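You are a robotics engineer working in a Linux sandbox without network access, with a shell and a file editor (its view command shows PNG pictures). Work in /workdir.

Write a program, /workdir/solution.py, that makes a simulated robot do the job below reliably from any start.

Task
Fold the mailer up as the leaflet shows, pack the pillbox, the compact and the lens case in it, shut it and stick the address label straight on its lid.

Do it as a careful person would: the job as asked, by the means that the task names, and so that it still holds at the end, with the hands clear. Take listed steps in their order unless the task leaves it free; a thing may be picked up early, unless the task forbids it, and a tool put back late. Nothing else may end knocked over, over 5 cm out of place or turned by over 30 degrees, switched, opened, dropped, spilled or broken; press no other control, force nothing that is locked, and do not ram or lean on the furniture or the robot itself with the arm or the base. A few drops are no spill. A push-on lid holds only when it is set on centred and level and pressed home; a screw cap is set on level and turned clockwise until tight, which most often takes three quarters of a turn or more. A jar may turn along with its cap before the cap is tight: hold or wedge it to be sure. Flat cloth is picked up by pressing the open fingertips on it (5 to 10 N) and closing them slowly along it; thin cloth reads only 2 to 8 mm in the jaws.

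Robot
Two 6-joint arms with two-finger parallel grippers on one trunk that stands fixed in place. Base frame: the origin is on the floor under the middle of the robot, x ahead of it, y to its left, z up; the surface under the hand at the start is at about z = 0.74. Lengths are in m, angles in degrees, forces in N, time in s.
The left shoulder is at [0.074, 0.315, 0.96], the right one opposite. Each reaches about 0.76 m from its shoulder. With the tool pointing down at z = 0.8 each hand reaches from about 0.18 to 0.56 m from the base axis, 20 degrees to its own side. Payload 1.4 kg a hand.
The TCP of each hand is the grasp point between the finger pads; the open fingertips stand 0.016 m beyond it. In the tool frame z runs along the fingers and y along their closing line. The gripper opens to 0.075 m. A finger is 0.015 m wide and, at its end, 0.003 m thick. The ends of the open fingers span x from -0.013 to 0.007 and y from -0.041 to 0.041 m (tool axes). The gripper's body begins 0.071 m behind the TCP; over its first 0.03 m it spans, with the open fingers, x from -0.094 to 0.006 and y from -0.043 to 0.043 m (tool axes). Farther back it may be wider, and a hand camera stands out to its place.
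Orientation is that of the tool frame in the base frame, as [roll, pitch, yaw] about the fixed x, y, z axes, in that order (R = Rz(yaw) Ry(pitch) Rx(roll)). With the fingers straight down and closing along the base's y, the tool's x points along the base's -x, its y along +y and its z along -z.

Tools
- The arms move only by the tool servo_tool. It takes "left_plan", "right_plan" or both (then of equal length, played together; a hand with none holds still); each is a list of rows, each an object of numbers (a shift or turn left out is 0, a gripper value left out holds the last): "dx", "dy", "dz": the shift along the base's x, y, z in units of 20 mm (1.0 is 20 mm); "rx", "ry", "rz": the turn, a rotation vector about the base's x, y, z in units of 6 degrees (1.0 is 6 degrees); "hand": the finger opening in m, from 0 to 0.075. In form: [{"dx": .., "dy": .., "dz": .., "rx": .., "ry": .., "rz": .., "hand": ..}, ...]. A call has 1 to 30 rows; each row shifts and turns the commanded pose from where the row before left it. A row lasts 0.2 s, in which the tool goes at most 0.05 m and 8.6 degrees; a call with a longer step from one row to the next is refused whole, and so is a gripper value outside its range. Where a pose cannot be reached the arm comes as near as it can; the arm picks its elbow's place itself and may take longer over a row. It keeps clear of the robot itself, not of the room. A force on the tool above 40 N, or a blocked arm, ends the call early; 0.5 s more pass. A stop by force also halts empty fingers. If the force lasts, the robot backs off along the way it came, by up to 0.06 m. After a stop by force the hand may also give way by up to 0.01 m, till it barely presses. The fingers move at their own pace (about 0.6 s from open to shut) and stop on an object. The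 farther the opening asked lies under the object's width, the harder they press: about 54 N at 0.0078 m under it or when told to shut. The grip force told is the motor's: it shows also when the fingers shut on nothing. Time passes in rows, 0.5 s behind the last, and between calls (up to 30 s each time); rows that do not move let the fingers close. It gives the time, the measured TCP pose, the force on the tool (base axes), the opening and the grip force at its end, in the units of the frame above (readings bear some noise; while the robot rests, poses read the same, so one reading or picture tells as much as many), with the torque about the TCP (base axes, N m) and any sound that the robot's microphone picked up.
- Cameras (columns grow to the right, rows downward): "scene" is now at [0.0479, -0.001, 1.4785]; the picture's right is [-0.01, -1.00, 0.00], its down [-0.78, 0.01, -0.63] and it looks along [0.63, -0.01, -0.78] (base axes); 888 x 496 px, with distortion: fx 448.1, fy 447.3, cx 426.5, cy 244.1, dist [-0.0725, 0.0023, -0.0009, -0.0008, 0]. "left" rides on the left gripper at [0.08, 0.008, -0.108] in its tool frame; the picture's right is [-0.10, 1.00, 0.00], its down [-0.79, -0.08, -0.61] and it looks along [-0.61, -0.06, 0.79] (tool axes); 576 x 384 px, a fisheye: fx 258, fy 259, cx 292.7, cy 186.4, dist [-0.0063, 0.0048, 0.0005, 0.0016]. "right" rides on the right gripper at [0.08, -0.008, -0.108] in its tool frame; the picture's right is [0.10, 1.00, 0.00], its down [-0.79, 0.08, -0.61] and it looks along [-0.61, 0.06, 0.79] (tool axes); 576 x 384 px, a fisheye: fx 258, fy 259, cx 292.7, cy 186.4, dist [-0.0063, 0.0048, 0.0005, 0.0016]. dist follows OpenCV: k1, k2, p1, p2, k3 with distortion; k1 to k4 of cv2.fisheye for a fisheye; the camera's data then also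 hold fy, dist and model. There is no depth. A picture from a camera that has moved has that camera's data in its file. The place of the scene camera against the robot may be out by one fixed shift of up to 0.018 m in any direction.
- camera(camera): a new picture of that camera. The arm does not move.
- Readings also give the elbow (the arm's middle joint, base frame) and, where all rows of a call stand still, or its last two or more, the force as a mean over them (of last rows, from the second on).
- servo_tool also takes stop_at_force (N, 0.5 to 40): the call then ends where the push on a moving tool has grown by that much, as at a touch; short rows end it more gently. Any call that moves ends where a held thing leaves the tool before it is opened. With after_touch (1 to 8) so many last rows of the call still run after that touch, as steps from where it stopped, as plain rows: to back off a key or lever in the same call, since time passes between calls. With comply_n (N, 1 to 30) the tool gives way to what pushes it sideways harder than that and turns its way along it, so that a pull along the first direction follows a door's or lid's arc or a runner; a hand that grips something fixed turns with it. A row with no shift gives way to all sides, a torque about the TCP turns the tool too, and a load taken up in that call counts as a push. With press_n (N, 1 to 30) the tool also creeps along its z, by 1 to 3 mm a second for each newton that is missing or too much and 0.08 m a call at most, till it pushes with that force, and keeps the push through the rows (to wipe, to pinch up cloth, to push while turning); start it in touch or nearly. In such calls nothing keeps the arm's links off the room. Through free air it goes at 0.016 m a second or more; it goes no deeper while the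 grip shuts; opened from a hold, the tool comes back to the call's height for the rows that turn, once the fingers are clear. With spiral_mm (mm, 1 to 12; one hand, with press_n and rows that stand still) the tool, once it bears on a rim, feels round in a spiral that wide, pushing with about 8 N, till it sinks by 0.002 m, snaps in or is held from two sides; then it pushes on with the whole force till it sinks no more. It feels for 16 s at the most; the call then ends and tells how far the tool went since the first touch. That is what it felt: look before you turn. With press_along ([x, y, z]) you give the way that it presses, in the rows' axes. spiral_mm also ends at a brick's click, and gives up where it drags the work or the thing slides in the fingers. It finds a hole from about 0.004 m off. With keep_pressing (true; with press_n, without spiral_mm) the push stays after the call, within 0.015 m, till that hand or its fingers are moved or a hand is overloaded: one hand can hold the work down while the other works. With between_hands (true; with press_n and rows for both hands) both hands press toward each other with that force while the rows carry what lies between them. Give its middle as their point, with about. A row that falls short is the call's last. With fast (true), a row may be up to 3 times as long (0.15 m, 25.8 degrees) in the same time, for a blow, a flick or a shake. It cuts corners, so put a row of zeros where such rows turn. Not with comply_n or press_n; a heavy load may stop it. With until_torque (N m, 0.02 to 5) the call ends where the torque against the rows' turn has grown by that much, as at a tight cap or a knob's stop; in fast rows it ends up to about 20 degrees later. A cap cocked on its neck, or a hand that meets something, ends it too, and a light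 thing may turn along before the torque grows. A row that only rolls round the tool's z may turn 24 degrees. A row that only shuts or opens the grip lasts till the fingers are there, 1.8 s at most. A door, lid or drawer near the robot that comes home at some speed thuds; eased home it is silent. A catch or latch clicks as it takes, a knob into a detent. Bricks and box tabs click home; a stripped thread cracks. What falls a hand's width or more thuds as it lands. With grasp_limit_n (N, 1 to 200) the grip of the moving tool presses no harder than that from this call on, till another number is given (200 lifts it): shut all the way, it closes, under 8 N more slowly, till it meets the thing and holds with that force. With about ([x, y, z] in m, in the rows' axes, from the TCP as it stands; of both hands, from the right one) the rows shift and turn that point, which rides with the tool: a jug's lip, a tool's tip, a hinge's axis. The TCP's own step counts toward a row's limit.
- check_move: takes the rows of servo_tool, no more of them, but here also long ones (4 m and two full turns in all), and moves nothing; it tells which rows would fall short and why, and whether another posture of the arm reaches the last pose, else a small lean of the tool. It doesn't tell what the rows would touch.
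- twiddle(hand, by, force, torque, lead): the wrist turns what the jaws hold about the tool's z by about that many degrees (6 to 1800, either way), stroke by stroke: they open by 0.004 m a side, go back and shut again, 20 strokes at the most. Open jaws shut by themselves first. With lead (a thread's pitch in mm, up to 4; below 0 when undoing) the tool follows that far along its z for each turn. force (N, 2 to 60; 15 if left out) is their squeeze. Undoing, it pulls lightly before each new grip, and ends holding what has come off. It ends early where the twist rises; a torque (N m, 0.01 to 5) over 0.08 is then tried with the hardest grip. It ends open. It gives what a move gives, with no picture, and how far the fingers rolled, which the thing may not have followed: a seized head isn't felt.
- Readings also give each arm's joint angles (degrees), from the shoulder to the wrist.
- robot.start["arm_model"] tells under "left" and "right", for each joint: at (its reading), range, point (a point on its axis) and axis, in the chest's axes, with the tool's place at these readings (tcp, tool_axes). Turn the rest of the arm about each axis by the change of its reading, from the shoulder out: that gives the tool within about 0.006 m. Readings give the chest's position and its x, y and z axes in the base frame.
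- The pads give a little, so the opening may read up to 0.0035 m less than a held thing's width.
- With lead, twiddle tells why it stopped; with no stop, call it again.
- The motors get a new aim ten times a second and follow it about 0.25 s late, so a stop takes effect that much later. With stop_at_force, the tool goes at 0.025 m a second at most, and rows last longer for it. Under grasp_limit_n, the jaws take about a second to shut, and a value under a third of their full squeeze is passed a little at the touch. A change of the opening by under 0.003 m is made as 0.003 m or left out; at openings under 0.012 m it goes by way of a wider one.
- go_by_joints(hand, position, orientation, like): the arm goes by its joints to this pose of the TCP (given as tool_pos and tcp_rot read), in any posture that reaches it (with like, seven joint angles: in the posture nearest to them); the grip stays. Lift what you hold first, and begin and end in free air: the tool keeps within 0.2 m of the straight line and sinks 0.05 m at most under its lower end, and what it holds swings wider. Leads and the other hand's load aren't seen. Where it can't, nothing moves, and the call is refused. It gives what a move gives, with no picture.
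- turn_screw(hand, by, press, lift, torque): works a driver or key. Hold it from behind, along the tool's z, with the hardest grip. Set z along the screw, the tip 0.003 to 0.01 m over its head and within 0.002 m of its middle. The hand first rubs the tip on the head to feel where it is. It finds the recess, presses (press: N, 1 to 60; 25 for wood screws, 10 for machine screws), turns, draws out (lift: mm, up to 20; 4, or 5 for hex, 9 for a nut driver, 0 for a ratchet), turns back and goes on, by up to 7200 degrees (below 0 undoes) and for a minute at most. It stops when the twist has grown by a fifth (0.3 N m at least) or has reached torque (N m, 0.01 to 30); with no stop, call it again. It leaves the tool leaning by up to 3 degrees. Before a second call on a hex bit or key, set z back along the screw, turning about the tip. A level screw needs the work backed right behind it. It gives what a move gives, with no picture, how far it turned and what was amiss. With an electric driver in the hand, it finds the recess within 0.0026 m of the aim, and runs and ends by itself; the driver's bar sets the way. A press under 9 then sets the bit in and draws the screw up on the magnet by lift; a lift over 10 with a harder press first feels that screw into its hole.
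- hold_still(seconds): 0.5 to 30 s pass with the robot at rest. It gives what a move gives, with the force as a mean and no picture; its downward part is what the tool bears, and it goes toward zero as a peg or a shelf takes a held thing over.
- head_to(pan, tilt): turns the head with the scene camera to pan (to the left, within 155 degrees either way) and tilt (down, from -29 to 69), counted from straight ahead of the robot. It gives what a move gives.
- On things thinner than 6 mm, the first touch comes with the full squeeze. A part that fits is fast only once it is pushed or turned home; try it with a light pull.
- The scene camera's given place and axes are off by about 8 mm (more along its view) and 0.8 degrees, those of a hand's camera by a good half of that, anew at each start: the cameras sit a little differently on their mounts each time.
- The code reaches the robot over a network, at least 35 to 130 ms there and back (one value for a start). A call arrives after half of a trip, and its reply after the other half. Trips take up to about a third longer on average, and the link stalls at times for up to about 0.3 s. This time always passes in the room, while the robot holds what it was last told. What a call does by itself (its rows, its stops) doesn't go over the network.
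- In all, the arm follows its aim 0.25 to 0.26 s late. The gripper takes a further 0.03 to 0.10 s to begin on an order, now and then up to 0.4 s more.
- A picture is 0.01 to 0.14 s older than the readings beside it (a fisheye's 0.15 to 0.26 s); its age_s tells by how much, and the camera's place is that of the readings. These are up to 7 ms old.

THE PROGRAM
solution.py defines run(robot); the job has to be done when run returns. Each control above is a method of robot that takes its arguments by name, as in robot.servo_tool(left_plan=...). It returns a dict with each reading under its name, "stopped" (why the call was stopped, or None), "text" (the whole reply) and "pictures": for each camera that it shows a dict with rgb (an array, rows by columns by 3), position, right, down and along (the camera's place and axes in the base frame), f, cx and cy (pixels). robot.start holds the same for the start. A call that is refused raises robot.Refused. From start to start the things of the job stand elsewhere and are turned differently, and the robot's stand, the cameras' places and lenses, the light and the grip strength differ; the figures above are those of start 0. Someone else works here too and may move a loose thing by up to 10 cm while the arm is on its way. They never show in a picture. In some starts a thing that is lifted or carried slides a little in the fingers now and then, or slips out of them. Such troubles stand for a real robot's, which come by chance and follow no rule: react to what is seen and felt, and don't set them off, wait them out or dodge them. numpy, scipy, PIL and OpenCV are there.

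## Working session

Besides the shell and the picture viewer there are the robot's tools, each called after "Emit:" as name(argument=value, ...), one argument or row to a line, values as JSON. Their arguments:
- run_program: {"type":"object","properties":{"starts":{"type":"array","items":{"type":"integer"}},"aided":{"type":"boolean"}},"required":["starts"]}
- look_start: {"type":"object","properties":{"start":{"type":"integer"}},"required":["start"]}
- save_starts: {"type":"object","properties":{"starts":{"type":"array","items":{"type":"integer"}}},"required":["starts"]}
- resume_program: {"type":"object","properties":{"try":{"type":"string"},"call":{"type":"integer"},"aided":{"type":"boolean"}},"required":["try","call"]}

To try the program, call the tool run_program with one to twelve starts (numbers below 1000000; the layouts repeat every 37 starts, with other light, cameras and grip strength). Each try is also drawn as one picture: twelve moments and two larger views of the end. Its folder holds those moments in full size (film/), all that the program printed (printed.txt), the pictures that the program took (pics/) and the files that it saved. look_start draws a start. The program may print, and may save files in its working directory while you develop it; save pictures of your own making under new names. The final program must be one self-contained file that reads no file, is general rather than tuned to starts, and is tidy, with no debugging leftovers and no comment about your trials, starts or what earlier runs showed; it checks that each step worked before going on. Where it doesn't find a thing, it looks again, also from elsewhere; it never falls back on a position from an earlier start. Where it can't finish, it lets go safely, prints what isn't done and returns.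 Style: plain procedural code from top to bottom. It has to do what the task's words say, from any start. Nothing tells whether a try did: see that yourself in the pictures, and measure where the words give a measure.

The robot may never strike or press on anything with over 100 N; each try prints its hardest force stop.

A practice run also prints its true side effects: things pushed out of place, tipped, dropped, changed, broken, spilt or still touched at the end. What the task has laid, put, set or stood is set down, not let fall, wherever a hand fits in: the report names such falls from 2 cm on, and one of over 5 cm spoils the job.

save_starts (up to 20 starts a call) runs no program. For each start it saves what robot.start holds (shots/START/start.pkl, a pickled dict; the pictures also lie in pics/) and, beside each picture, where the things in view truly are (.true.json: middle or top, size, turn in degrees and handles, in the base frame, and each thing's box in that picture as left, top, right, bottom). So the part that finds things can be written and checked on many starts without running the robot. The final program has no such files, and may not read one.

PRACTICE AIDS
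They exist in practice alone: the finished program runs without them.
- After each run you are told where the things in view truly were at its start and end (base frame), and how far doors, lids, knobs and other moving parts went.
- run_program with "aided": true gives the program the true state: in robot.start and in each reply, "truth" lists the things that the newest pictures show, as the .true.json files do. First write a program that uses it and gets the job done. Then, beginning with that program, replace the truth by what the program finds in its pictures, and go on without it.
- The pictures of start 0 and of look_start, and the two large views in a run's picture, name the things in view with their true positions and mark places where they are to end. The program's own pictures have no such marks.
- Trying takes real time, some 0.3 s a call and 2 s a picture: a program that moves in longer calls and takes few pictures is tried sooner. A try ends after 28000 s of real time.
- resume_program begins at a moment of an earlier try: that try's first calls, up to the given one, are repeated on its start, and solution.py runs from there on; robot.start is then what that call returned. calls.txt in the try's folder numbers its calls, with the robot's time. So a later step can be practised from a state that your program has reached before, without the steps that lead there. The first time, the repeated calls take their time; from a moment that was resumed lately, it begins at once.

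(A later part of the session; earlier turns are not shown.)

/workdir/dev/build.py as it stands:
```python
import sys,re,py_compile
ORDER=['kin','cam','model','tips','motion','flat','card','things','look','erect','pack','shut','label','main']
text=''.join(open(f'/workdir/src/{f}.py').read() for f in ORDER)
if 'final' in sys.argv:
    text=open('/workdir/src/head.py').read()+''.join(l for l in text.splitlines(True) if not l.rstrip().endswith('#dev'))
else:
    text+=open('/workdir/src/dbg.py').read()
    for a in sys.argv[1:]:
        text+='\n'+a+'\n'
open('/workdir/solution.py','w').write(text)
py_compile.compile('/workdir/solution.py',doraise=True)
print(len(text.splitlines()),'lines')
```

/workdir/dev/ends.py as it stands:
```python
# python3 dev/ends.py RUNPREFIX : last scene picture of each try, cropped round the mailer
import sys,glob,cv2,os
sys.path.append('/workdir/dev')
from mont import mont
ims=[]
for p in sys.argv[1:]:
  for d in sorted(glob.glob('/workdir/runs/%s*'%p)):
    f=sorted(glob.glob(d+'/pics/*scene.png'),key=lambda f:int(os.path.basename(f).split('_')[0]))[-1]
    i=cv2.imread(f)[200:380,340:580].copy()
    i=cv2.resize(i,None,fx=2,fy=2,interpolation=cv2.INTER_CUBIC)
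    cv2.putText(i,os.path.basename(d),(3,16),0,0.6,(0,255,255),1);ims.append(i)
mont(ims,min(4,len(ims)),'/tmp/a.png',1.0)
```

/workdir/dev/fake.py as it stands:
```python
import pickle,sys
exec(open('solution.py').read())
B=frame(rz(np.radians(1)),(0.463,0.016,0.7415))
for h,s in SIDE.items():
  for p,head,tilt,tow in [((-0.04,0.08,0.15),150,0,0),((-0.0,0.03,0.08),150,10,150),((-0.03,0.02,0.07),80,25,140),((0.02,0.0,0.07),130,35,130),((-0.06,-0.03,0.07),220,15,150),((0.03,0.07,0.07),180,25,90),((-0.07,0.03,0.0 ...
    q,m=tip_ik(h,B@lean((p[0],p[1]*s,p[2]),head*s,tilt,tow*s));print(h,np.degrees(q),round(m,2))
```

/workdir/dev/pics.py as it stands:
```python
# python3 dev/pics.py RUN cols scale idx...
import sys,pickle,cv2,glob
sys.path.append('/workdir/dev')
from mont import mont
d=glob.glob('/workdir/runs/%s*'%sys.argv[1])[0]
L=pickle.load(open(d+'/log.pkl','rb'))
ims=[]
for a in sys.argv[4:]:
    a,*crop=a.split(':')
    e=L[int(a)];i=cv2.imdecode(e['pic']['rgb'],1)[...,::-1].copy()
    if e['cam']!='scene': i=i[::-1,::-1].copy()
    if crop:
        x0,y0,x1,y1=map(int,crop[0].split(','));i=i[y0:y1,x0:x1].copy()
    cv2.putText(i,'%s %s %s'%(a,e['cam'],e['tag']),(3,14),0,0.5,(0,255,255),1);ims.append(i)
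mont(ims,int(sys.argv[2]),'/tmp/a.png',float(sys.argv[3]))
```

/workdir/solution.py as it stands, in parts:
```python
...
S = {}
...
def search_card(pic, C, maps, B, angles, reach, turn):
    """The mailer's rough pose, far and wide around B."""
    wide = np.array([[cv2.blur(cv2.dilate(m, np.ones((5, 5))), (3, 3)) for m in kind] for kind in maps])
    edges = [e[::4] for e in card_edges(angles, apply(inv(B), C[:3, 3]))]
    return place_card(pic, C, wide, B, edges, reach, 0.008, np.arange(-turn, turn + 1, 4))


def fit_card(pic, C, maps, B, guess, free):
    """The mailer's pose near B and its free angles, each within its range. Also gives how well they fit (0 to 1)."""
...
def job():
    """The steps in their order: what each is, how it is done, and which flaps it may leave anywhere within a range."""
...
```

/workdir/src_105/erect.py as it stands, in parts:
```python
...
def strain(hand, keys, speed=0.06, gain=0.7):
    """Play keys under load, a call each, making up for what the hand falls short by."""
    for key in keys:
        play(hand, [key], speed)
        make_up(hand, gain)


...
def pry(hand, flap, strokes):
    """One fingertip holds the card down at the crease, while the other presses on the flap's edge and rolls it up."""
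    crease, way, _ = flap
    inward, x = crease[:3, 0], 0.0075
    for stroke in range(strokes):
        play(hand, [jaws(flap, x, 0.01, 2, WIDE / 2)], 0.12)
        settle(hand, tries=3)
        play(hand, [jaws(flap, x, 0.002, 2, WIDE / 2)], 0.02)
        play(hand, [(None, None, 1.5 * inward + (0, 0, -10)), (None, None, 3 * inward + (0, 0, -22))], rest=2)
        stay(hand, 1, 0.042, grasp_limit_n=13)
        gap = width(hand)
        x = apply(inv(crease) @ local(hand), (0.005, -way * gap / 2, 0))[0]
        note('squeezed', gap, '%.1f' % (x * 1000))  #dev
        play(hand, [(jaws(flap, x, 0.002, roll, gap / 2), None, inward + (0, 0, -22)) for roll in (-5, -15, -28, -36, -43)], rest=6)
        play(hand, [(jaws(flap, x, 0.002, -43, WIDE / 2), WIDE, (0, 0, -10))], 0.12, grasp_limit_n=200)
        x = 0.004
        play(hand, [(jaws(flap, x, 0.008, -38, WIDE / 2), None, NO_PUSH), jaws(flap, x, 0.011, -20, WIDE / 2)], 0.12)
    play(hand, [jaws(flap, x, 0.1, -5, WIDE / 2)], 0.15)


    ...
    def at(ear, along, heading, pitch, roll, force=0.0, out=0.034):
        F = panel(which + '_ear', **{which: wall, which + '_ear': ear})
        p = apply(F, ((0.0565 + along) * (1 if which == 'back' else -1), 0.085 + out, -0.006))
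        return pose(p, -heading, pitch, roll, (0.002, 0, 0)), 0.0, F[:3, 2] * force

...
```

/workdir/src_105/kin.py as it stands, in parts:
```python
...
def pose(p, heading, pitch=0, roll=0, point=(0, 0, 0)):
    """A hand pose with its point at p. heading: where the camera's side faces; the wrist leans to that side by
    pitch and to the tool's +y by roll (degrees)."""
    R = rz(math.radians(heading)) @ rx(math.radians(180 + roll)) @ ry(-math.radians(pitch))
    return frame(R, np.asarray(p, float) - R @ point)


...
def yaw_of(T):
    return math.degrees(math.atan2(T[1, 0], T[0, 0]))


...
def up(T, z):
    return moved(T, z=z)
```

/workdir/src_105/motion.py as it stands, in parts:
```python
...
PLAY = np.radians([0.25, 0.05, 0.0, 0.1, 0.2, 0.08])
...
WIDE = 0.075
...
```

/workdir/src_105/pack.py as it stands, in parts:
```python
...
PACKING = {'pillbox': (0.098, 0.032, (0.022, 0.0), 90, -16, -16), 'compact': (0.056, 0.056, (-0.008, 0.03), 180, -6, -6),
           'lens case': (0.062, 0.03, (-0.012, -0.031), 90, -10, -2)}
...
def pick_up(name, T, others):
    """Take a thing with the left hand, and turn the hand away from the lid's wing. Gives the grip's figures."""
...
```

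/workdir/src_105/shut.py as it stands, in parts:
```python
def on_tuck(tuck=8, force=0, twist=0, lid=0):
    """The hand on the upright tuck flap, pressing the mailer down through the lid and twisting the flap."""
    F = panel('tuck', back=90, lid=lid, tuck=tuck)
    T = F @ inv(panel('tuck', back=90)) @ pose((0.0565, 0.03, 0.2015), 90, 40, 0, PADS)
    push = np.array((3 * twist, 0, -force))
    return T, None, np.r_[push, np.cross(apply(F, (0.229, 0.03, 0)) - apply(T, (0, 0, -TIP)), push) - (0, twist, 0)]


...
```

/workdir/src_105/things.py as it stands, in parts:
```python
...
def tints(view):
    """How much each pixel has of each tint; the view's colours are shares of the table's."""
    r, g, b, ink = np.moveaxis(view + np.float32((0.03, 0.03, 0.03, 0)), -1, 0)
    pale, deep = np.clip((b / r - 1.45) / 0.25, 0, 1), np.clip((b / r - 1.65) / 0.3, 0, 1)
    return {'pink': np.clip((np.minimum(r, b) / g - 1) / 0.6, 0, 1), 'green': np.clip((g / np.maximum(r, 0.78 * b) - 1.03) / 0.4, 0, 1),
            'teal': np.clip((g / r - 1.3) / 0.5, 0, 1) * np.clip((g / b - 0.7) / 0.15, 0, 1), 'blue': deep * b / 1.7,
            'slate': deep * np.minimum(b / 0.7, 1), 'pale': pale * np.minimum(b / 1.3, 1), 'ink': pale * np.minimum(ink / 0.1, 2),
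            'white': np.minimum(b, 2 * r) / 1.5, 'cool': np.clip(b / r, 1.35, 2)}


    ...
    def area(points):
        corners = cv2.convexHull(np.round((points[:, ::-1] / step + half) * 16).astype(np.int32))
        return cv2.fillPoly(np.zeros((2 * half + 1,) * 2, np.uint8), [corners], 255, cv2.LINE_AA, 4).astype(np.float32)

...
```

```bash
cd /workdir && sed -n 1700,2060p solution.py
```

```text
    return T, None, np.r_[push, np.cross(apply(F, (0.229, 0.03, 0)) - apply(T, (0, 0, -TIP)), push) - (0, twist, 0)]


def take_tuck(hand):
    """Grip the tuck flap from the side, and hold the lid upright by it."""
    T = on_tuck(max(S['angles'].get('tuck', 0), 3), lid=S['angles']['lid'])[0]
    approach(hand, [(moved(T, -0.03, 0.15, 0.02), 0.06), moved(T, 0, 0.07, 0.015)])
    play(hand, [T])
    settle(hand, tries=2)
    play(hand, [(None, 0.012)], rest=2)
    clamp(hand, 'the tuck flap')
    play(hand, [on_tuck(force=5), on_tuck(force=10)])
    S['angles'].update(lid=0, tuck=0)
    with contextlib.suppress(Failed):
        look()


def drop_tuck(hand):
    relax(hand, 0.03)
    T = local(hand)
    play(hand, [moved(T, 0, 0.07, 0.015), moved(T, -0.05, 0.2, 0)], 0.15)


def on_wing(wing, heading, pitch, room, force=0.0, off=0.0015):
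    """One fingertip on the lid's wing, and the other behind the lid with some room. Half way round the push
    points a little outward, so that the fingertip does not slide to the crease."""
    P = apply(panel('wing', back=90, wing=wing), (0.1915, 0.117, -off))
    gap = 0.058 + room - P[0]
    push = panel('wing', back=90, wing=wing - 11 * (45 < wing < 85))[:3, 2] * force
    return pose(P, heading, pitch, 0, (-0.002, -gap / 2, 0)), gap, push


def fold_wing(hand):
    """Bend the lid's wing in and pinch it against the lid, while the other hand holds the lid by the tuck flap."""
    name, other = hand + ' wing', OTHER[hand]
    put_back()
    take_tuck(other)
    T, gap, _ = on_wing(0, 110, 36, 0.06, off=0.018)
    approach(hand, [(moved(T, -0.03, 0.07, 0.07), gap), moved(T, 0, 0.03, 0.03), T])
    for row in ((5, 110, 38, 0.04, 1.5), (30, 105, 44, 0.026, 2.5), (60, 98, 50, 0.018, 3.3), (76, 94, 53, 0.015, 3.3),
                (92, 90, 56, 0.013, 3), (112, 90, 56, 0.007, 3), (132, 90, 56, 0.003, 2), (148, 90, 56, 0, 1), (161, 90, 56, 0, 0)):
        key = on_wing(*row)
        brace = None, None, key[2] * (-0.45, 0.8, 0) + (0, 0, -12)
        move(0.06, **{hand: in_base(hand, key, S['box']), other: in_base(other, brace, S['box'])})
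        make_up(hand, 0.5)
    stay(hand, 8)
    unload(hand)
    T = on_wing(75, 95, 52, 0.018, off=0.008)[0]
    play(hand, [on_wing(140, 90, 56, 0.006), on_wing(110, 90, 56, 0.01), (T, 0.055), moved(T, -0.02, 0.06, 0.05)], 0.08)
    drop_tuck(other)
    park('left', 'right')
    look({name: 87}, free={name: (-10, 125), 'lid': (-15, 15), 'tuck': (-20, 20)})
    if S['angles'][name] < 81:
        raise Failed('a wing does not stay in')


def over_tuck(lid, tuck, along, push=NO_PUSH, lift=0.0):
    """One fingertip on the tuck flap, along from its crease, and the other behind the lid."""
    F, G = panel('tuck', back=90, lid=lid, tuck=tuck), panel('lid', back=90, lid=lid)
    room = np.interp(tuck, (80, 112, 120), (0.018, 0.011, 0))
    P, O = apply(F, (0.229 + along, 0.018, -0.0015 - lift)), apply(G, (0.229, 0.018, -0.0015 - room))
    roll = math.radians(max(0, lid - 35))
    line = np.array((math.cos(roll), 0, math.sin(roll)))
    T, gap = span(P, P + line * ((O - P) @ G[:3, 2] / (line @ G[:3, 2])), 90, 38)
    return T, 0.034 if lid > 5 else gap, push


def on_lid(lid, roll, gap, force):
    """The rear fingertip on the lid, near its front edge."""
    Q, a = apply(panel('lid', back=90, lid=lid), (0.197, 0.018, -0.0015)), math.radians(roll)
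    return (*span(Q - gap * np.array((math.cos(a), 0, math.sin(a))), Q, 90, 38), (0, 0, -force))


def hold_edge(hand):
    """Hold the mailer down by the outer edge of a side wall, with one fingertip on its top and one against its face."""
    T = pose((0, 0.0837, LID_TOP), 180, 12, 50, (0.002, -0.0045, 0))
    approach(hand, [(moved(T, -0.03, 0.06, 0.06), 0.009), moved(T, 0, 0.016, 0.005)])
    play(hand, [(moved(T, 0, -0.001, 0.003), None, (0, -0.5, 0)), (T, None, (0, -1, -6)), (None, None, (0, -2, -14))], 0.03)


def leave_edge(hand):
    unload(hand)
    T = local(hand)
    play(hand, [moved(T, 0, 0.012, 0.006), moved(T, -0.03, 0.09, 0.06)], 0.1)


def tuck_in(hand):
    """The other hand twists the tuck flap forward, then holds the mailer. This one takes the flap over, and keeps it bent
    while it swings the lid down until the flap is behind the front wall."""
    other = OTHER[hand]
    if S['angles']['lid'] < 20:
        put_back()
    take_tuck(other)
    strain(other, [on_tuck(tuck, 6, twist) for tuck, twist in ((16, 0.15), (30, 0.17), (45, 0.14), (62, 0.12), (78, 0.12))], gain=0.5)
    T, gap, _ = over_tuck(0, 78, 0.04, lift=0.012)
    approach(hand, [(moved(T, -0.03, 0.12, 0.02), gap), moved(T, 0, 0.02, 0.015), T])
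    play(hand, [over_tuck(0, 80, 0.04, (0.35, 0, -2.2))], 0.03, 2)
    relax(other, 0.025)
    play(other, [local(other) @ frame(None, (0, 0, -0.06)), pose((-0.06, 0.16, 0.16), 160, 20, 35)], 0.12)
    with contextlib.suppress(Failed):
        look({'lid': 3, 'tuck': 74}, free={'lid': (-3, 10), 'tuck': (50, 85)})
    hold_edge(other)
    strain(hand, [over_tuck(0, 95, 0.04, (0, 0, -2.7))], 0.05, 0.4)
    for force in (2.5, 3.5, 4.5, 6):
        strain(hand, [over_tuck(0, 112, 0.04, (0.15 * force, 0, -force))], 0.05, 0.4)
        if local(hand)[2, 3] < 0.167:
            break
    else:
        raise Failed('the tuck flap would not bend')
    swing = ((2, 120, 0.036, (-0.5, 0, -4)), (14, 120, 0.034, (-1.8, 0, -6)), (27, 120, 0.034, (-0.8, 0, -7)), (40, 121, 0.035, (0.7, 0, -6)),
             (52, 122, 0.035, (1.6, 0, -4.5)), (62, 122, 0.033, (1.4, 0, -3.7)), (69, 120, 0.03, (0.7, 0, -3.2)))
    for row in swing:
        strain(hand, [over_tuck(*row)], 0.05, 0.4)
        if S['reply'][hand + '_grip_force'] > 11:
            raise Failed('the tuck flap has slipped from under the finger')
    for row in ((72, 20, 0.036, 4), (75, 6, 0.042, 5), (81, 0, 0.055, 7), (88, 0, 0.06, 10)):
        strain(hand, [on_lid(*row)], 0.05, 0.3)
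    leave_edge(other)


def ease_off(hand):
    """Leave the lid so slowly that it does not spring up after the fingers."""
    T = wanted(hand)
    move(**{hand: (T, None, (0, 0, -4))})
    move(0.008, **{hand: [(up(T, 0.005), None, NO_PUSH), up(T, 0.02)]})
    lift_off(hand, 0.06)


def shut(hand='right'):
    """Tuck the lid in unless it is, and press it home until its crease has set."""
    if S['angles']['lid'] < 70:
        tuck_in(hand)
    else:
        T, gap, _ = on_lid(S['angles']['lid'], 0, 0.06, 0)
        approach(hand, [(up(T, 0.06), gap), up(T, 0.01)])
        play(hand, [on_lid(90, 0, 0.06, 3)], 0.05)
    play(hand, [on_lid(90, 0, 0.06, 20)], 0.05, 4)
    wait(12)
    ease_off(hand)
    park('left', 'right')
    look({'lid': 90, 'tuck': 90}, {'lid': 55, 'tuck': 42}, free={'lid': (-15, 93), 'tuck': (-20, 100)})
    if S['angles']['lid'] < 86:
        raise Failed('the lid does not stay shut')


LID_TOP = 0.0645
LABEL_Y = -0.018
NEAR_RIGHT_HAND = up(planar(0.42, -0.1), FLOOR)


def pinch(heading, pitch, lean, x=0.0, z=0.0, gap=0.0):
    """In the label's axes: the hand leaning back from its free end, with the foremost corner of the lower fingertip
    at x and z from where it pinches."""
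    s, corner = 1 if heading > 180 else -1, -0.013 if pitch < 0 else 0.007
    return pose((x - 0.028, -s * (corner + 0.003), z), heading, pitch, s * lean, (corner, s * gap / 2, 0))


def peel_keys(L, heading, pitch, lean):
    """Down before the label's free end, under it, shut on it, and up."""
    rows = (((-12, -0.034, 0.05, 0.04), (-3, -0.034, 0.012, 0.04), (0, -0.034, -0.013, 0.04)), ((0, -0.002, -0.013, 0.04),),
            ((0, -0.001, -0.005, 0.018), (0, 0, 0, 0.0)), ((0, 0.005, 0.02, 0.0), (0, 0.015, 0.045, 0.0), (-8, 0.02, 0.1, 0.0)))
    return [[(L @ pinch(heading, pitch, lean + more, x, z, gap), gap) for more, x, z, gap in part] for part in rows]


def lay_key(B, held, slope, z=0.0, x=0.0, gap=0.0):
    """The hand, which has the pose held on the label, with the label's far end on the lid and the rest of it rising
    at a slope."""
    edge = apply(held, [(-0.013, 0, 0), (0.007, 0, 0)])[:, 0].max()
    a, length = math.radians(slope), 0.045 - edge
    chord = length * (1 - 0.07 * (1 - slope / 49) ** 2)
    tilt = frame(ry(math.pi / 4), (0.0485 + x - chord * math.cos(a), LABEL_Y, LID_TOP + z + length * math.sin(a)))
    return B @ tilt @ frame(None, (-edge, 0, gap / 2)) @ held, gap


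def best_pinch(L):
    """The heading, pitch and lean with which the right hand reaches the label on the feeder, and where the mailer
    has to stand for the hand to lay the label on."""
    ways = [(270, pitch) for pitch in (-10, 0, -18, 10)] + [(90, -22), (90, -30)]
    choices = itertools.product(enumerate(ways), enumerate((45, 38, 31)), enumerate((S['box'], NEAR_RIGHT_HAND)))
    for (_, way), (_, lean), (_, B) in sorted(choices, key=lambda c: c[0][0] + 1.5 * c[1][0] + 2.2 * c[2][0]):
        poses = [T for part in peel_keys(L, *way, lean) for T, _ in part]
        wrists = np.array([apply(T, (-0.044, 0, -0.182))[:2] for T in poses])
        laying = [lay_key(B, pinch(*way, 90), *row)[0] for row in ((49, 0.06), (3, 0, -0.045))]
        if (reach_margin('right', poses) > 0.05 and reach_margin('right', laying) > 0.09
                and np.linalg.norm(wrists - (0.06, -0.3), axis=1).min() > 0.16 and passable('right', poses)):
            return (*way, lean), B
    raise Failed('the label is out of reach')


def shove(B):
    """Push the shut mailer to the right with both fingertips of the left hand."""
    T = pose((0, 0.102, 0.022), 90, 32)
    approach('left', [(moved(T, 0, 0.04, 0.1), 0.07), moved(T, 0, 0.015)])
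    play('left', [T])
    S['box'] = B
    play('left', [T, moved(T, 0, 0.02)], 0.08)
    play('left', [moved(T, 0, 0.06, 0.1)], 0.15)
    park('left')
    look()


def peel_label():
    """Peel the label off the feeder with the right hand. Gives the hand's pose on the label."""
    spot('right', 'label')
    L = S['label']
    views = [moved(pose(L[:3, 3], heading, pitch), -0.02, 0, 0.075) for pitch in (20, 32, 42, 5) for heading in (200, 180)]
    view = max(views, key=lambda T: min(reach_margin('right', [T, up(T, 0.04)]), 0.1))
    move(0.18, right=[(up(view, 0.04), WIDE), view])
    settle('right', within=0.002, tries=2)
    way, B = best_pinch(L)
    if B is NEAR_RIGHT_HAND:
        shove(B)
    seen, sure = locate(picture('right'), eye_of('right'), 'label', L[:2, 3], 0.03)
    if sure < 1 or np.linalg.norm(seen[:2, 3] - L[:2, 3]) > 0.025:
        raise Failed('the feeder was moved')
    down, under, close, off = peel_keys(seen, *way)
    move(right=down)
    settle('right')
    move(0.03, right=under)
    settle('right', tries=2)
    move(0.02, 3, dict(grasp_limit_n=200), right=close)
    squeeze('right')
    move(0.03, right=off)
    left_over = locate(picture('right'), eye_of('right'), 'label', seen[:2, 3], 0.015)[1]
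    if width('right') < 0.00015 and left_over > 0.75 * sure:
        raise Failed('the label was missed')
    S['peeled'] = True
    return pinch(*way[:2], 90)


def lay_label(held):
    """Touch the hanging label's far end to the lid, lay the rest down toward the robot, and slip the fingers off it."""
    has_moved()
    at = partial(lay_key, S['box'], held)
    move(right=[at(49, 0.06), at(49, 0.02)])
    settle('right')
    move(0.03, 2, right=[at(slope) for slope in (47, 38, 28, 18, 8, 3)])
    way_in = [pose((0.03, 0.22, 0.14), 110, 35), pose((0.045, 0.11, 0.11), 75, 50)]
    play('left', [(way_in[0], 0.0), way_in[1]], 0.15)
    hold('left', pose((0.033, LABEL_Y + 0.006, LID_TOP + 0.001), 70, 52, 0, PADS), 8, 0.03)
    move(0.03, 2, right=[at(3, gap=0.012)])
    move(0.03, right=[at(3, 0.001, -0.02, 0.012), at(3, 0.001, -0.045, 0.012)])
    lift_off('left', 0.03)
    play('left', way_in[::-1], 0.15)
    park('left')
    move(right=[at(3, 0.06, -0.05, 0.012)])
    park('right')


def label_on_lid():
    """The label's pose in the mailer's axes, or None if it is not on the lid. A lid that has come up is first pressed home."""
    look(free={'lid': (70, 93), 'tuck': (85, 110)})
    if S['angles']['lid'] < 86:
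        shut()
    base = FLOOR + LID_TOP - STANDS['label'][0]
    T, sure = find(picture('scene'), S['scene'], 'label', base, S['box'][:2, 3], 0.06, ' on the lid')
    return inv(S['box']) @ T if sure > 1 else None


def press_label(L):
    """Press the label on all along, with both fingertips."""
    hand = 'left' if (S['box'] @ L)[1, 3] > 0 else 'right'
    for along, high in ((0.034, 0.05), (0.012, 0.01), (-0.01, 0.01), (-0.032, 0.01)):
        x, y, _ = apply(L, (along, 0, 0))
        T = pose((np.clip(x, -0.045, 0.045), y * SIDE[hand], LID_TOP + 0.001), 180, 25, 0, PADS)
        move(**{hand: (up(wanted(hand), 0.01), None, NO_PUSH)})
        play(hand, [(up(T, high), 0.036), up(T, 0.008)], 0.15)
        play(hand, [T, (None, None, (0, 0, -12))], 0.04, 3)
    ease_off(hand)
    park(hand)


def stick_label():
    park('left', 'right')
    if not S.get('peeled') or label_on_lid() is None:
        lay_label(peel_label())
    L = label_on_lid()
    if L is None:
        raise Failed('the label is not on the lid')
    press_label(L)
    L = label_on_lid()
    if L is None or abs(yaw_of(L)) > 10:
        raise Failed('the label is not straight on the lid')


def back_off(hand):
    """Open the hand and take it up and away; where the robot's body or the other arm is in the way, first aside."""
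    for aside in ((0, 0, 0), (0.03, 0, 0.015), (0, 0.03 * SIDE[hand], 0.015)):
        relax(hand, min(width(hand) + 0.02, WIDE))
        T = moved(wanted(hand), *aside)
        rise = np.clip(0.95 - T[2, 3], 0.04, 0.11)
        ways = [up(T, rise), moved(T, -0.03, 0, rise), T @ frame(None, (0, 0, -rise))]
        with contextlib.suppress(Failed):
            move(0.18, 0, **{hand: T})
            move(0.08, **{hand: max(ways, key=lambda way: min(reach_margin(hand, [blend(T, way, 0.5), way]), 0.02))})
            aim_at(hand, wanted(hand))
            return park(hand)
    raise Failed('the %s hand is stuck' % hand)


def retreat():
    """Let go safely of whatever is held, and bring both hands back, the higher one first."""
    hands = sorted(SIDE, key=lambda hand: -where(hand)[2, 3])
    moves = [set_aside] * (S.get('load') is not None) + [partial(back_off, hand) for hand in hands]
    for _ in range(2):
        for act in moves[:]:
            with contextlib.suppress(Failed, S['robot'].Refused):
                act()
                moves.remove(act)


def attempt(step, free=None, tries=5):
    """Do a step. Where it fails, stand back, look at how the mailer and its free flaps are now, and try again."""
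    for left in range(tries, 0, -1):
        try:
            return step()
        except (Failed, S['robot'].Refused) as trouble:
            retreat()
            if left == 1:
                raise
            if free is not None:
                look(free=free)


def job():
    """The steps in their order: what each is, how it is done, and which flaps it may leave anywhere within a range."""
    walls = {'front': (-3, 115), 'back': (-3, 95)}
    steps = [('finding the blank', get_bearings, None), ('finding the board and the feeder', find_stands, {}),
             ('laying the blank square', lay_square, {}), ('raising the back wall', fold_back, walls), ('raising the front wall', fold_front, walls)]
    for hand in ('right', 'left'):
        name = hand + ' inner'
        steps.append(('lifting the %s side' % hand, partial(pry_up, hand, INNER, name, 32), {name: (-3, 75)}))
    for hand in ('left', 'right'):
        ears = {'%s %s ear' % (hand, wall): (-60, 120) for wall in walls}
        steps.append(('folding the %s ears in' % hand, partial(fold_ears, hand), {**walls, **ears}))
    for hand, step in (('right', fold_first_side), ('left', fold_second_side)):
        side = {hand + ' outer': (-3, 93), hand + ' inner': (0, 100)}
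        steps.append(('locking the %s side wall' % hand, partial(lock_side, hand, step), {**side, **walls}))
    steps += [('packing the ' + name, partial(pack, name), {}) for name in PACKING]
    lid = {'lid': (-15, 93), 'tuck': (-20, 100)}
    steps += [('folding the %s wing in' % hand, partial(fold_wing, hand), lid) for hand in SIDE]
    return steps + [('shutting the lid', shut, lid), ('sticking the label on', stick_label, {})]


def run(robot):
    begin(robot)
    steps = job()
    for k, (name, step, free) in enumerate(steps):
        try:
            attempt(step, free)
        except (Failed, robot.Refused) as trouble:
            print('Stopped at %s: %s.' % (name, trouble))
            print('Not done: %s.' % ', '.join(name for name, _, _ in steps[k:]))
            return
    print('The mailer is packed, shut and labelled.')
```

```bash
cd /workdir && grep -n "#dev" src/*.py | cut -c1-200; cat src/head.py; grep -n "^def \|^[a-zA-Z_]* *=" src/dbg.py
```

```text
src/erect.py:78:        note('squeezed', gap, '%.1f' % (x * 1000))  #dev
src/erect.py:113:    note('shut to', width(hand), S['reply'][hand + '_grip_force'])  #dev
src/erect.py:179:    tell('pressed', 'left', 'scene')  #dev
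src/erect.py:188:    tell('dragged', 'right', 'scene')  #dev
src/erect.py:198:    note('work place', '%.3f' % S['place'][1])  #dev
src/erect.py:212:    note('front hand', ['%.2f' % merit(hand) for hand in SIDE])  #dev
src/erect.py:222:    note('grasp %.1f %.1f at %.1f' % (x * 1000, y * 1000, angle), width(hand))  #dev
src/erect.py:253:    note('turning place', np.multiply(turning_place(hand, grasp, y), 1000))  #dev
src/erect.py:293:    note('put back', (S['box'][:2, 3] - S['place']) * 1000, yaw_of(S['box']))  #dev
src/erect.py:361:            DEV['show'] = [name, which, hand + ' outer']  #dev
src/erect.py:366:                tell('ear', hand, 'scene')  #dev
src/erect.py:370:    DEV['show'] = None  #dev
src/erect.py:426:    tell('before', hand, 'scene')  #dev
src/erect.py:430:    tell('astride', hand)  #dev
src/erect.py:434:    tell('creased', hand)  #dev
src/erect.py:442:        note('narrow', '%.4f' % asked, width(hand), S['reply'][hand + '_grip_force'])  #dev
src/erect.py:456:        tell('press %d' % force, hand)  #dev
src/erect.py:475:    tell('left', hand)  #dev
src/label.py:43:            note('pinch', way, lean, B is NEAR_RIGHT_HAND)  #dev
src/label.py:72:    note('hover label %.2f' % sure, (seen - L)[:3, 3] * 1000, '%.1f' % yaw_of(inv(L) @ seen), miss(seen, 'address label'))  #dev
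src/label.py:80:    peek('under', 'right')  #dev
src/label.py:85:    note('peeled', width('right'), '%.2f' % left_over)  #dev
src/label.py:98:    peek('over')  #dev
src/label.py:103:    peek('pressed')  #dev
src/label.py:120:    note('on lid %.2f' % sure, (inv(S['box']) @ T)[:2, 3] * 1000, '%.1f' % yaw_of(inv(S['box']) @ T), miss(T, 'address label'))  #dev
src/look.py:24:        note('blank', count, (C @ X)[:3, 3] * 1000, yaw_of(C @ X))  #dev
src/look.py:64:        note('calibrated', [int(v['count']) for v in views], '%.2f' % misfit, B[:3, 3] * 1000, yaw_of(B))  #dev
src/look.py:83:            calibrated()  #dev
src/look.py:99:    looked(*best[:2], free, best[2], [fit[2] for fit in fits])  #dev
src/look.py:133:            spotted(name, T, sure)  #dev
src/main.py:35:            note('TROUBLE', trouble)  #dev
src/main.py:36:            peek('trouble')  #dev
src/main.py:67:    steps = resume(robot, steps)  #dev
src/main.py:69:        checkpoint(name)  #dev
src/main.py:75:            finish()  #dev
src/main.py:77:    finish()  #dev
src/motion.py:23:    if robot.start['t'] > 1: return  #dev
src/motion.py:72:        note('REACH', hand, np.degrees(q), T[:3, 3] * 1000)  #dev
src/motion.py:114:        said(reply)  #dev
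src/motion.py:244:    note('clamped', what, width(hand), S['reply'][hand + '_grip_force'])  #dev
src/motion.py:258:    note('CHECK', text[:400].replace('\n', ' / '))  #dev
src/motion.py:283:    keep(camera, pic)  #dev
src/pack.py:50:    note('hover', name, '%.2f' % sure, (seen - T)[:3, 3] * 1000, '%.1f' % yaw_of(inv(T) @ seen))  #dev
src/pack.py:58:    note('gripped', name, width('left'), pitch, direct)  #dev
src/pack.py:107:    peek('held', 'left')  #dev
src/pack.py:113:        note('empty', width('left'))  #dev
src/pack.py:132:            note('packed', name, '%.2f' % sure, (inv(S['box']) @ T)[:2, 3] * 1000, '%.0f' % yaw_of(inv(S['box']) @ T))  #dev
src/shut.py:47:    DEV['show'] = [name, 'lid', 'tuck']  #dev
src/shut.py:54:        tell('wing %d' % row[0], hand, 'scene')  #dev
src/shut.py:56:    tell('pinched', hand, 'scene')  #dev
src/shut.py:57:    DEV['show'] = None  #dev
src/shut.py:106:    peek('twisted')  #dev
src/shut.py:112:    DEV['show'] = ['lid', 'tuck', 'left wing']  #dev
src/shut.py:113:    tell('handed', hand, other)  #dev
src/shut.py:117:    tell('edge', other)  #dev
src/shut.py:119:    tell('bend 95', hand, other)  #dev
src/shut.py:122:        tell('bend 112', hand, other)  #dev
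src/shut.py:131:        tell('swing %d %d' % row[:2], hand, other)  #dev
src/shut.py:136:        tell('in %d' % row[0], hand, other)  #dev
src/shut.py:137:    DEV['show'] = None  #dev
src/shut.py:160:    DEV['show'] = ['lid', 'tuck', 'left wing']  #dev
src/shut.py:161:    tell('eased', hand, 'left')  #dev
src/shut.py:162:    DEV['show'] = None  #dev
"""Fold a mailer up, pack three things in it, shut it and stick its address label on.

The arms and cameras are first calibrated on the flat blank. From then on the scene camera follows the mailer with a
model of its panels; each step looks at what it has done, and is tried again if that falls short.
"""
6:SHORT = {'front wall': 'front', 'back wall': 'back', 'lid': 'lid', 'tuck flap': 'tuck'}
12:def tiny(name):
31:def note(*a):
36:def state():
40:def true_pose(name):
47:def true_angles():
51:def keep(camera, pic, tag=''):
72:def peek(tag, camera='scene'):
77:def calibrated():
84:def miss(T, name):
91:def looked(B, found, free, fit, near):
96:def spotted(name, T, score):
100:def said(r):
106:def tell(tag, hand, camera=None):
121:def checkpoint(name):
131:def resume(robot, steps):
149:def finish():
```

```bash
cd /workdir && python3 - <<'E'
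s=open('dev/build.py').read()
s=s.replace("""else:
    text+=open""","""    for a,b in (("    pic = S['robot'].camera(camera=camera)['pictures'][camera]\\n    return pic\\n","    return S['robot'].camera(camera=camera)['pictures'][camera]\\n"),
                ("    best = max(fits, key=lambda fit: fit[2])\\n    return best\\n","    return max(fits, key=lambda fit: fit[2])\\n"),
                ("except (Failed, S['robot'].Refused) as trouble:","except (Failed, S['robot'].Refused):")):
        assert text.count(a)==1,a
        text=text.replace(a,b)
else:
    text+=open""")
open('dev/build.py','w').write(s)
E
python3 dev/build.py final
cat > dev/lint.py <<'E'
import ast,collections
src=open('/workdir/solution.py').read()
t=ast.parse(src)
loads=collections.Counter(n.id for n in ast.walk(t) if isinstance(n,ast.Name) and isinstance(n.ctx,ast.Load))
top=[]
for n in t.body:
    if isinstance(n,(ast.FunctionDef,ast.ClassDef)): top.append(n.name)
    elif isinstance(n,ast.Assign):
        top+=[m.id for x in n.targets for m in ast.walk(x) if isinstance(m,ast.Name)]
    elif isinstance(n,(ast.Import,ast.ImportFrom)): top+=[(a.asname or a.name) for a in n.names]
print('unused top',[n for n in top if not loads[n]])
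print('dups',[n for n,c in collections.Counter(top).items() if c>1])
import builtins
for f in t.body:
    if isinstance(f,ast.FunctionDef):
        st={n.id for n in ast.walk(f) if isinstance(n,ast.Name) and isinstance(n.ctx,ast.Store)}|{a.arg for a in ast.walk(f) if isinstance(a,ast.arg)}|{g.name for g in ast.walk(f) if isinstance(g,(ast.FunctionDef,ast.ExceptHandler)) and g is not f and g.name}
        ld={n.id for n in ast.walk(f) if isinstance(n,ast.Name) and isinstance(n.ctx,ast.Load)}
        if st-ld-{'_'}: print('unused local',f.name,st-ld-{'_'})
        und=ld-st-set(top)-set(dir(builtins))
        if und: print('UNDEFINED',f.name,und)
# default params never passed
calls=collections.defaultdict(list)
for n in ast.walk(t):
    if isinstance(n,ast.Call) and isinstance(n.func,ast.Name): calls[n.func.id].append(n)
for f in ast.walk(t):
    if isinstance(f,ast.FunctionDef) and f.args.defaults:
        names=[a.arg for a in f.args.args]
        for i in range(len(names)-len(f.args.defaults),len(names)):
            if not any(len(c.args)>i or any(isinstance(a,ast.Starred) for a in c.args) or any(k.arg in (names[i],) for k in c.keywords) for c in calls[f.name]):
                print('never passed',f.name,names[i])
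L=[len(l) for l in src.splitlines()]
print([ (k,sum(x>k for x in L)) for k in (120,130,135,140,150)])
E
python3 dev/lint.py; grep -n "#" solution.py | cut -c1-160; awk 'length>135{print FILENAME": "FNR": "length}' src/*.py | grep -v dbg
```

```text
2052 lines
unused top ['read_joints', 'on_plane', 'run']
dups []
unused local pry {'stroke'}
never passed make_rim step
never passed make_creases step
never passed drag force
never passed fold_front hand
never passed shut hand
never passed attempt tries
[(120, 50), (130, 17), (135, 7), (140, 4), (150, 0)]
205:# The mailer's own axes: origin in the middle of its floor, x toward the lid, y to the left, z up.
310:# The joints are springs behind dry friction: how stiff they are, and how far they trail their aim
311:# when they go down and when they go up.
426:            # A hand that falls short only in its turn goes on from the turn that it has.
432:            # A stop sets the aims of both hands back to where they are.
751:    # Edges that fall on each other in the picture share their evidence.
821:# For each thing: the height of its top, and how far either way it may be turned.
824:# How things look: the least score to trust, and the parts of the top, each as (tint, outline, how far down the tint
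825:# goes, how much it counts against the part when seen beside it).
1049:# A flap that is pried off the table: its crease (x across it, toward the floor), which way round the hand stands
1050:# to it, and the hand's pitch.
1555:# For each thing: its length and width, its place in the mailer, and the hand's heading there with its roll on
1556:# the way in and at the floor.
src/erect.py: 189: 140
src/erect.py: 211: 143
src/erect.py: 346: 138
src/erect.py: 492: 141
src/main.py: 48: 149
src/shut.py: 127: 142
src/things.py: 15: 136
```

```bash
cd /workdir && grep -n "read_joints\|on_plane" src/*.py dev/dry.py dev/fake.py dev/ends.py dev/t41.py dev/pics.py; awk 'length>128 && !/#dev$/{print FILENAME":"FNR":"$0}' src/*.py | grep -v dbg
```

```text
src/cam.py:46:def on_plane(pic, C, uv, z):
src/kin.py:107:def read_joints(reply, hand):
src/erect.py:79:        play(hand, [(jaws(flap, x, 0.002, roll, gap / 2), None, inward + (0, 0, -22)) for roll in (-5, -15, -28, -36, -43)], rest=6)
src/erect.py:151:    """The first stretch of a way that takes the blank to a place, square to the robot, clear of other things and within reach."""
src/erect.py:189:    move(0.08, **{hand: [(P[-1], None, (0, 0, -force / 2)), (up(P[-1], 0.01), None, NO_PUSH), up(P[-1], 0.1)] for hand, P in poses.items()})
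src/erect.py:211:        return reach_margin(hand, [S['box'] @ mirror(hand, jaws(FRONT, 0.005, z, roll, WIDE / 2)) for z, roll in ((0.1, 2), (0, 2), (0, -43))])
src/erect.py:328:    look({'front': 93, **dict.fromkeys(ears, -42)}, free={'front': (72, 115), 'back': (40, 95), **dict.fromkeys(ears, (-65, 15))})
src/erect.py:346:        to = [(pose((0.1, 0.18, 0.11), 180, 15, 45), 0.0), pose((0.105, 0.145, 0.06), 180, 7, 45), pose((0.09, 0.128, 0.012), 180, 2, 45)]
src/erect.py:373:    look(dict.fromkeys(ears.values(), 88), free={**dict.fromkeys(ears.values(), (-50, 120)), 'back': (40, 95), 'front': (72, 110)})
src/erect.py:492:    look(upright, {outer: 50, top: 38, inner: 72}, {outer: 30, top: 2, inner: 66}, free={outer: (0, 93), 'back': (55, 93), 'lid': (-15, 10)})
src/look.py:96:        far = fit_card(pic, C, maps, search_card(pic, C, maps, S['box'], angles, *((0.3, 88) if wide else (0.12, 32))), angles, free)
src/main.py:48:             ('laying the blank square', lay_square, {}), ('raising the back wall', fold_back, walls), ('raising the front wall', fold_front, walls)]
src/motion.py:28:                       grip=min(robot.start[hand + '_gripper_width'], WIDE), offset=np.zeros(6), play=PLAY.copy(), bias=np.zeros(6),
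src/motion.py:105:            parts = int(max(np.linalg.norm(size[:, :3], axis=1).max() / 2.4, np.linalg.norm(size[:, 3:], axis=1).max() / 1.38)) + 1
src/motion.py:118:            if 'would meet' in reply['text'] or any(float(m) > 0.002 for m in re.findall(r'short by ([\d.]+) m', reply['text'])):
src/pack.py:25:        G = pose((*T[:2, 3], base + 0.0045 + 0.7 * half * abs(math.sin(math.radians(roll)))), yaw_of(T) + turn, pitch, roll, PADS)
src/pack.py:119:        play('left', [at(0.035, 0, -0.024), at(0.002, 0, -0.024), at(0.002, -4, -0.004), (at(0.002, -16, 0.018), None, (1, 0, 0)),
src/pack.py:138:        size, pitch, direct = pick_up(name, S[name], [(S['box'], 0.14, 0.21)] + [(S[other], *PACKING[other][:2]) for other in later])
src/shut.py:49:                (92, 90, 56, 0.013, 3), (112, 90, 56, 0.007, 3), (132, 90, 56, 0.003, 2), (148, 90, 56, 0, 1), (161, 90, 56, 0, 0)):
src/shut.py:105:    strain(other, [on_tuck(tuck, 6, twist) for tuck, twist in ((16, 0.15), (30, 0.17), (45, 0.14), (62, 0.12), (78, 0.12))], gain=0.5)
src/shut.py:127:    swing = ((2, 120, 0.036, (-0.5, 0, -4)), (14, 120, 0.034, (-1.8, 0, -6)), (27, 120, 0.034, (-0.8, 0, -7)), (40, 121, 0.035, (0.7, 0, -6)),
src/things.py:15:    return {'pink': np.clip((np.minimum(r, b) / g - 1) / 0.6, 0, 1), 'green': np.clip((g / np.maximum(r, 0.78 * b) - 1.03) / 0.4, 0, 1),
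src/things.py:17:            'slate': deep * np.minimum(b / 0.7, 1), 'pale': pale * np.minimum(b / 1.3, 1), 'ink': pale * np.minimum(ink / 0.1, 2),
src/things.py:39:    """The picture laid on the level z over the grid of x and y: its colours in shares of the table's, and its thin dark strokes."""
src/things.py:70:            beside = np.maximum(*(mean(colour, area(np.r_[whole, whole + side * R[:2, 1]]) - area(whole)) for side in (0.006, -0.006)))
```

```bash
cd /workdir && cp solution.py /tmp/before.py && python3 - <<'E'
import re
def sub(f,a,b):
    p='/workdir/src/'+f; s=open(p).read(); assert s.count(a)==1,(f,a,s.count(a)); open(p,'w').write(s.replace(a,b))
def drop(f,name):
    p='/workdir/src/'+f; s=open(p).read()
    n=re.subn(r'def %s\(.*?\n\n\n'%name,'',s,count=1,flags=re.S); assert n[1]==1; open(p,'w').write(n[0])
drop('cam.py','on_plane'); drop('kin.py','read_joints')
sub('erect.py',"for stroke in range(strokes)","for _ in range(strokes)")
sub('erect.py',"inward + (0, 0, -22)) for roll in","inward + (0, 0, -22))\n                    for roll in")
sub('erect.py','square to the robot, clear of other things and within reach."""','square to the robot, clear of other things\n    and within reach."""')
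sub('erect.py',"up(P[-1], 0.1)] for hand, P in poses.items()})","up(P[-1], 0.1)]\n                  for hand, P in poses.items()})")
sub('erect.py',"roll, WIDE / 2)) for z, roll in","roll, WIDE / 2))\n                                   for z, roll in")
sub('erect.py',"-42)}, free={","-42)},\n         free={")
sub('erect.py',"180, 7, 45), pose(","180, 7, 45),\n              pose(")
sub('erect.py',"ears.values(), 88), free={","ears.values(), 88),\n         free={")
sub('erect.py',"inner: 66}, free={","inner: 66},\n         free={")
sub('look.py',"        far = fit_card(pic, C, maps, search_card(pic, C, maps, S['box'], angles, *((0.3, 88) if wide else (0.12, 32))), angles, free)",
 "        rough = search_card(pic, C, maps, S['box'], angles, *((0.3, 88) if wide else (0.12, 32)))\n        far = fit_card(pic, C, maps, rough, angles, free)")
sub('main.py',"fold_back, walls), (","fold_back, walls),\n             (")
sub('motion.py',"play=PLAY.copy(), bias=np.zeros(6),\n                       mount","play=PLAY.copy(),\n                       bias=np.zeros(6), mount")
sub('motion.py',".max() / 2.4, np.linalg",".max() / 2.4,\n                            np.linalg")
sub('motion.py',"            if 'would meet' in reply['text'] or any(float(m) > 0.002 for m in re.findall(r'short by ([\\d.]+) m', reply['text'])):",
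 "            shortfalls = re.findall(r'short by ([\\d.]+) m', reply['text'])\n            if 'would meet' in reply['text'] or any(float(m) > 0.002 for m in shortfalls):")
sub('pack.py',"        G = pose((*T[:2, 3], base + 0.0045 + 0.7 * half * abs(math.sin(math.radians(roll)))), yaw_of(T)",
 "        z = base + 0.0045 + 0.7 * half * abs(math.sin(math.radians(roll)))\n        G = pose((*T[:2, 3], z), yaw_of(T)")
sub('pack.py',"at(0.002, -4, -0.004), (at(0.002, -16, 0.018), None, (1, 0, 0)),\n                      (at","at(0.002, -4, -0.004),\n                      (at(0.002, -16, 0.018), None, (1, 0, 0)), (at")
sub('pack.py',"        size, pitch, direct = pick_up(name, S[name], [(S['box'], 0.14, 0.21)] + [(S[other], *PACKING[other][:2]) for other in later])",
 "        others = [(S['box'], 0.14, 0.21)] + [(S[other], *PACKING[other][:2]) for other in later]\n        size, pitch, direct = pick_up(name, S[name], others)")
sub('shut.py',"(148, 90, 56, 0, 1), (161","(148, 90, 56, 0, 1),\n                (161")
sub('shut.py',"    strain(other, [on_tuck(tuck, 6, twist) for tuck, twist in ((16, 0.15), (30, 0.17), (45, 0.14), (62, 0.12), (78, 0.12))], gain=0.5)",
 "    bend = ((16, 0.15), (30, 0.17), (45, 0.14), (62, 0.12), (78, 0.12))\n    strain(other, [on_tuck(tuck, 6, twist) for tuck, twist in bend], gain=0.5)")
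sub('shut.py',"(-0.8, 0, -7)), (40, 121, 0.035, (0.7, 0, -6)),\n             (52, 122, 0.035, (1.6, 0, -4.5)), (62, 122, 0.033, (1.4, 0, -3.7)), (69",
 "(-0.8, 0, -7)),\n             (40, 121, 0.035, (0.7, 0, -6)), (52, 122, 0.035, (1.6, 0, -4.5)), (62, 122, 0.033, (1.4, 0, -3.7)),\n             (69")
s=open('/workdir/src/things.py').read()
a=s.index("    return {'pink'"); b=s.index("1.35, 2)}")+len("1.35, 2)}")
s=s[:a]+"""    return {'pink': np.clip((np.minimum(r, b) / g - 1) / 0.6, 0, 1),
            'green': np.clip((g / np.maximum(r, 0.78 * b) - 1.03) / 0.4, 0, 1),
            'teal': np.clip((g / r - 1.3) / 0.5, 0, 1) * np.clip((g / b - 0.7) / 0.15, 0, 1),
            'blue': deep * b / 1.7,
            'slate': deep * np.minimum(b / 0.7, 1),
            'pale': pale * np.minimum(b / 1.3, 1),
            'ink': pale * np.minimum(ink / 0.1, 2),
            'white': np.minimum(b, 2 * r) / 1.5,
            'cool': np.clip(b / r, 1.35, 2)}"""+s[b:]
open('/workdir/src/things.py','w').write(s)
sub('things.py',"- area(whole)) for side in","- area(whole))\n                                  for side in")
E
python3 dev/build.py final && python3 dev/lint.py && python3 - <<'E'
import ast,difflib
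a=ast.unparse(ast.parse(open('/tmp/before.py').read())).splitlines()
b=ast.unparse(ast.parse(open('/workdir/solution.py').read())).splitlines()
for l in difflib.unified_diff(a,b,lineterm='',n=0):
    if not l.startswith('@@'): print(l[:190])
E
```

```text
2064 lines
unused top ['rays', 'run']
dups []
never passed make_rim step
never passed make_creases step
never passed drag force
never passed fold_front hand
never passed shut hand
never passed attempt tries
[(120, 28), (130, 1), (135, 0), (140, 0), (150, 0)]
--- 
+++ 
-def read_joints(reply, hand):
-    a = reply[hand + '_joint angles']
-    s = -SIDE[hand]
-    return np.radians([s * a[0], a[1], a[3], a[4], s * (a[5] - 90), s * a[6]])
-
-
-def on_plane(pic, C, uv, z):
-    d = rays(pic, uv) @ C[:3, :3].T
-    return C[:3, 3] + d * ((z - C[2, 3]) / d[:, 2:])
-            if 'would meet' in reply['text'] or any((float(m) > 0.002 for m in re.findall('short by ([\\d.]+) m', reply['text']))):
+            shortfalls = re.findall('short by ([\\d.]+) m', reply['text'])
+            if 'would meet' in reply['text'] or any((float(m) > 0.002 for m in shortfalls)):
-        far = fit_card(pic, C, maps, search_card(pic, C, maps, S['box'], angles, *((0.3, 88) if wide else (0.12, 32))), angles, free)
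+        rough = search_card(pic, C, maps, S['box'], angles, *((0.3, 88) if wide else (0.12, 32)))
+        far = fit_card(pic, C, maps, rough, angles, free)
-    for stroke in range(strokes):
+    for _ in range(strokes):
-    """The first stretch of a way that takes the blank to a place, square to the robot, clear of other things and within reach."""
+    """The first stretch of a way that takes the blank to a place, square to the robot, clear of other things
+    and within reach."""
-        G = pose((*T[:2, 3], base + 0.0045 + 0.7 * half * abs(math.sin(math.radians(roll)))), yaw_of(T) + turn, pitch, roll, PADS)
+        z = base + 0.0045 + 0.7 * half * abs(math.sin(math.radians(roll)))
+        G = pose((*T[:2, 3], z), yaw_of(T) + turn, pitch, roll, PADS)
-        size, pitch, direct = pick_up(name, S[name], [(S['box'], 0.14, 0.21)] + [(S[other], *PACKING[other][:2]) for other in later])
+        others = [(S['box'], 0.14, 0.21)] + [(S[other], *PACKING[other][:2]) for other in later]
+        size, pitch, direct = pick_up(name, S[name], others)
-    strain(other, [on_tuck(tuck, 6, twist) for tuck, twist in ((16, 0.15), (30, 0.17), (45, 0.14), (62, 0.12), (78, 0.12))], gain=0.5)
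+    bend = ((16, 0.15), (30, 0.17), (45, 0.14), (62, 0.12), (78, 0.12))
+    strain(other, [on_tuck(tuck, 6, twist) for tuck, twist in bend], gain=0.5)
```

```bash
cd /workdir && grep -n "rays" src/*.py dev/dry.py dev/fake.py dev/ends.py; python3 - <<'E'
import re
p='/workdir/src/cam.py'; s=open(p).read()
n=re.subn(r'def rays\(.*?\n\n\n','',s,count=1,flags=re.S); assert n[1]==1; open(p,'w').write(n[0])
E
python3 dev/build.py final && python3 dev/lint.py && python3 -c "import solution; print(len(solution.job()))" && grep -n "open(\|truth\|DEV\|note(\|print(" solution.py; cat dev/ends.py
```

```text
src/cam.py:33:def rays(pic, uv):
src/things.py:45:    grid = np.stack(np.broadcast_arrays(x[:, None], y, z), -1)
2051 lines
unused top ['run']
dups []
never passed make_rim step
never passed make_creases step
never passed drag force
never passed fold_front hand
never passed shut hand
never passed attempt tries
[(120, 28), (130, 1), (135, 0), (140, 0), (150, 0)]
18
2048:            print('Stopped at %s: %s.' % (name, trouble))
2049:            print('Not done: %s.' % ', '.join(name for name, _, _ in steps[k:]))
2051:    print('The mailer is packed, shut and labelled.')
# python3 dev/ends.py RUNPREFIX : last scene picture of each try, cropped round the mailer
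import sys,glob,cv2,os
sys.path.append('/workdir/dev')
from mont import mont
ims=[]
for p in sys.argv[1:]:
  for d in sorted(glob.glob('/workdir/runs/%s*'%p)):
    f=sorted(glob.glob(d+'/pics/*scene.png'),key=lambda f:int(os.path.basename(f).split('_')[0]))[-1]
    i=cv2.imread(f)[200:380,340:580].copy()
    i=cv2.resize(i,None,fx=2,fy=2,interpolation=cv2.INTER_CUBIC)
    cv2.putText(i,os.path.basename(d),(3,16),0,0.6,(0,255,255),1);ims.append(i)
mont(ims,min(4,len(ims)),'/tmp/a.png',1.0)
```

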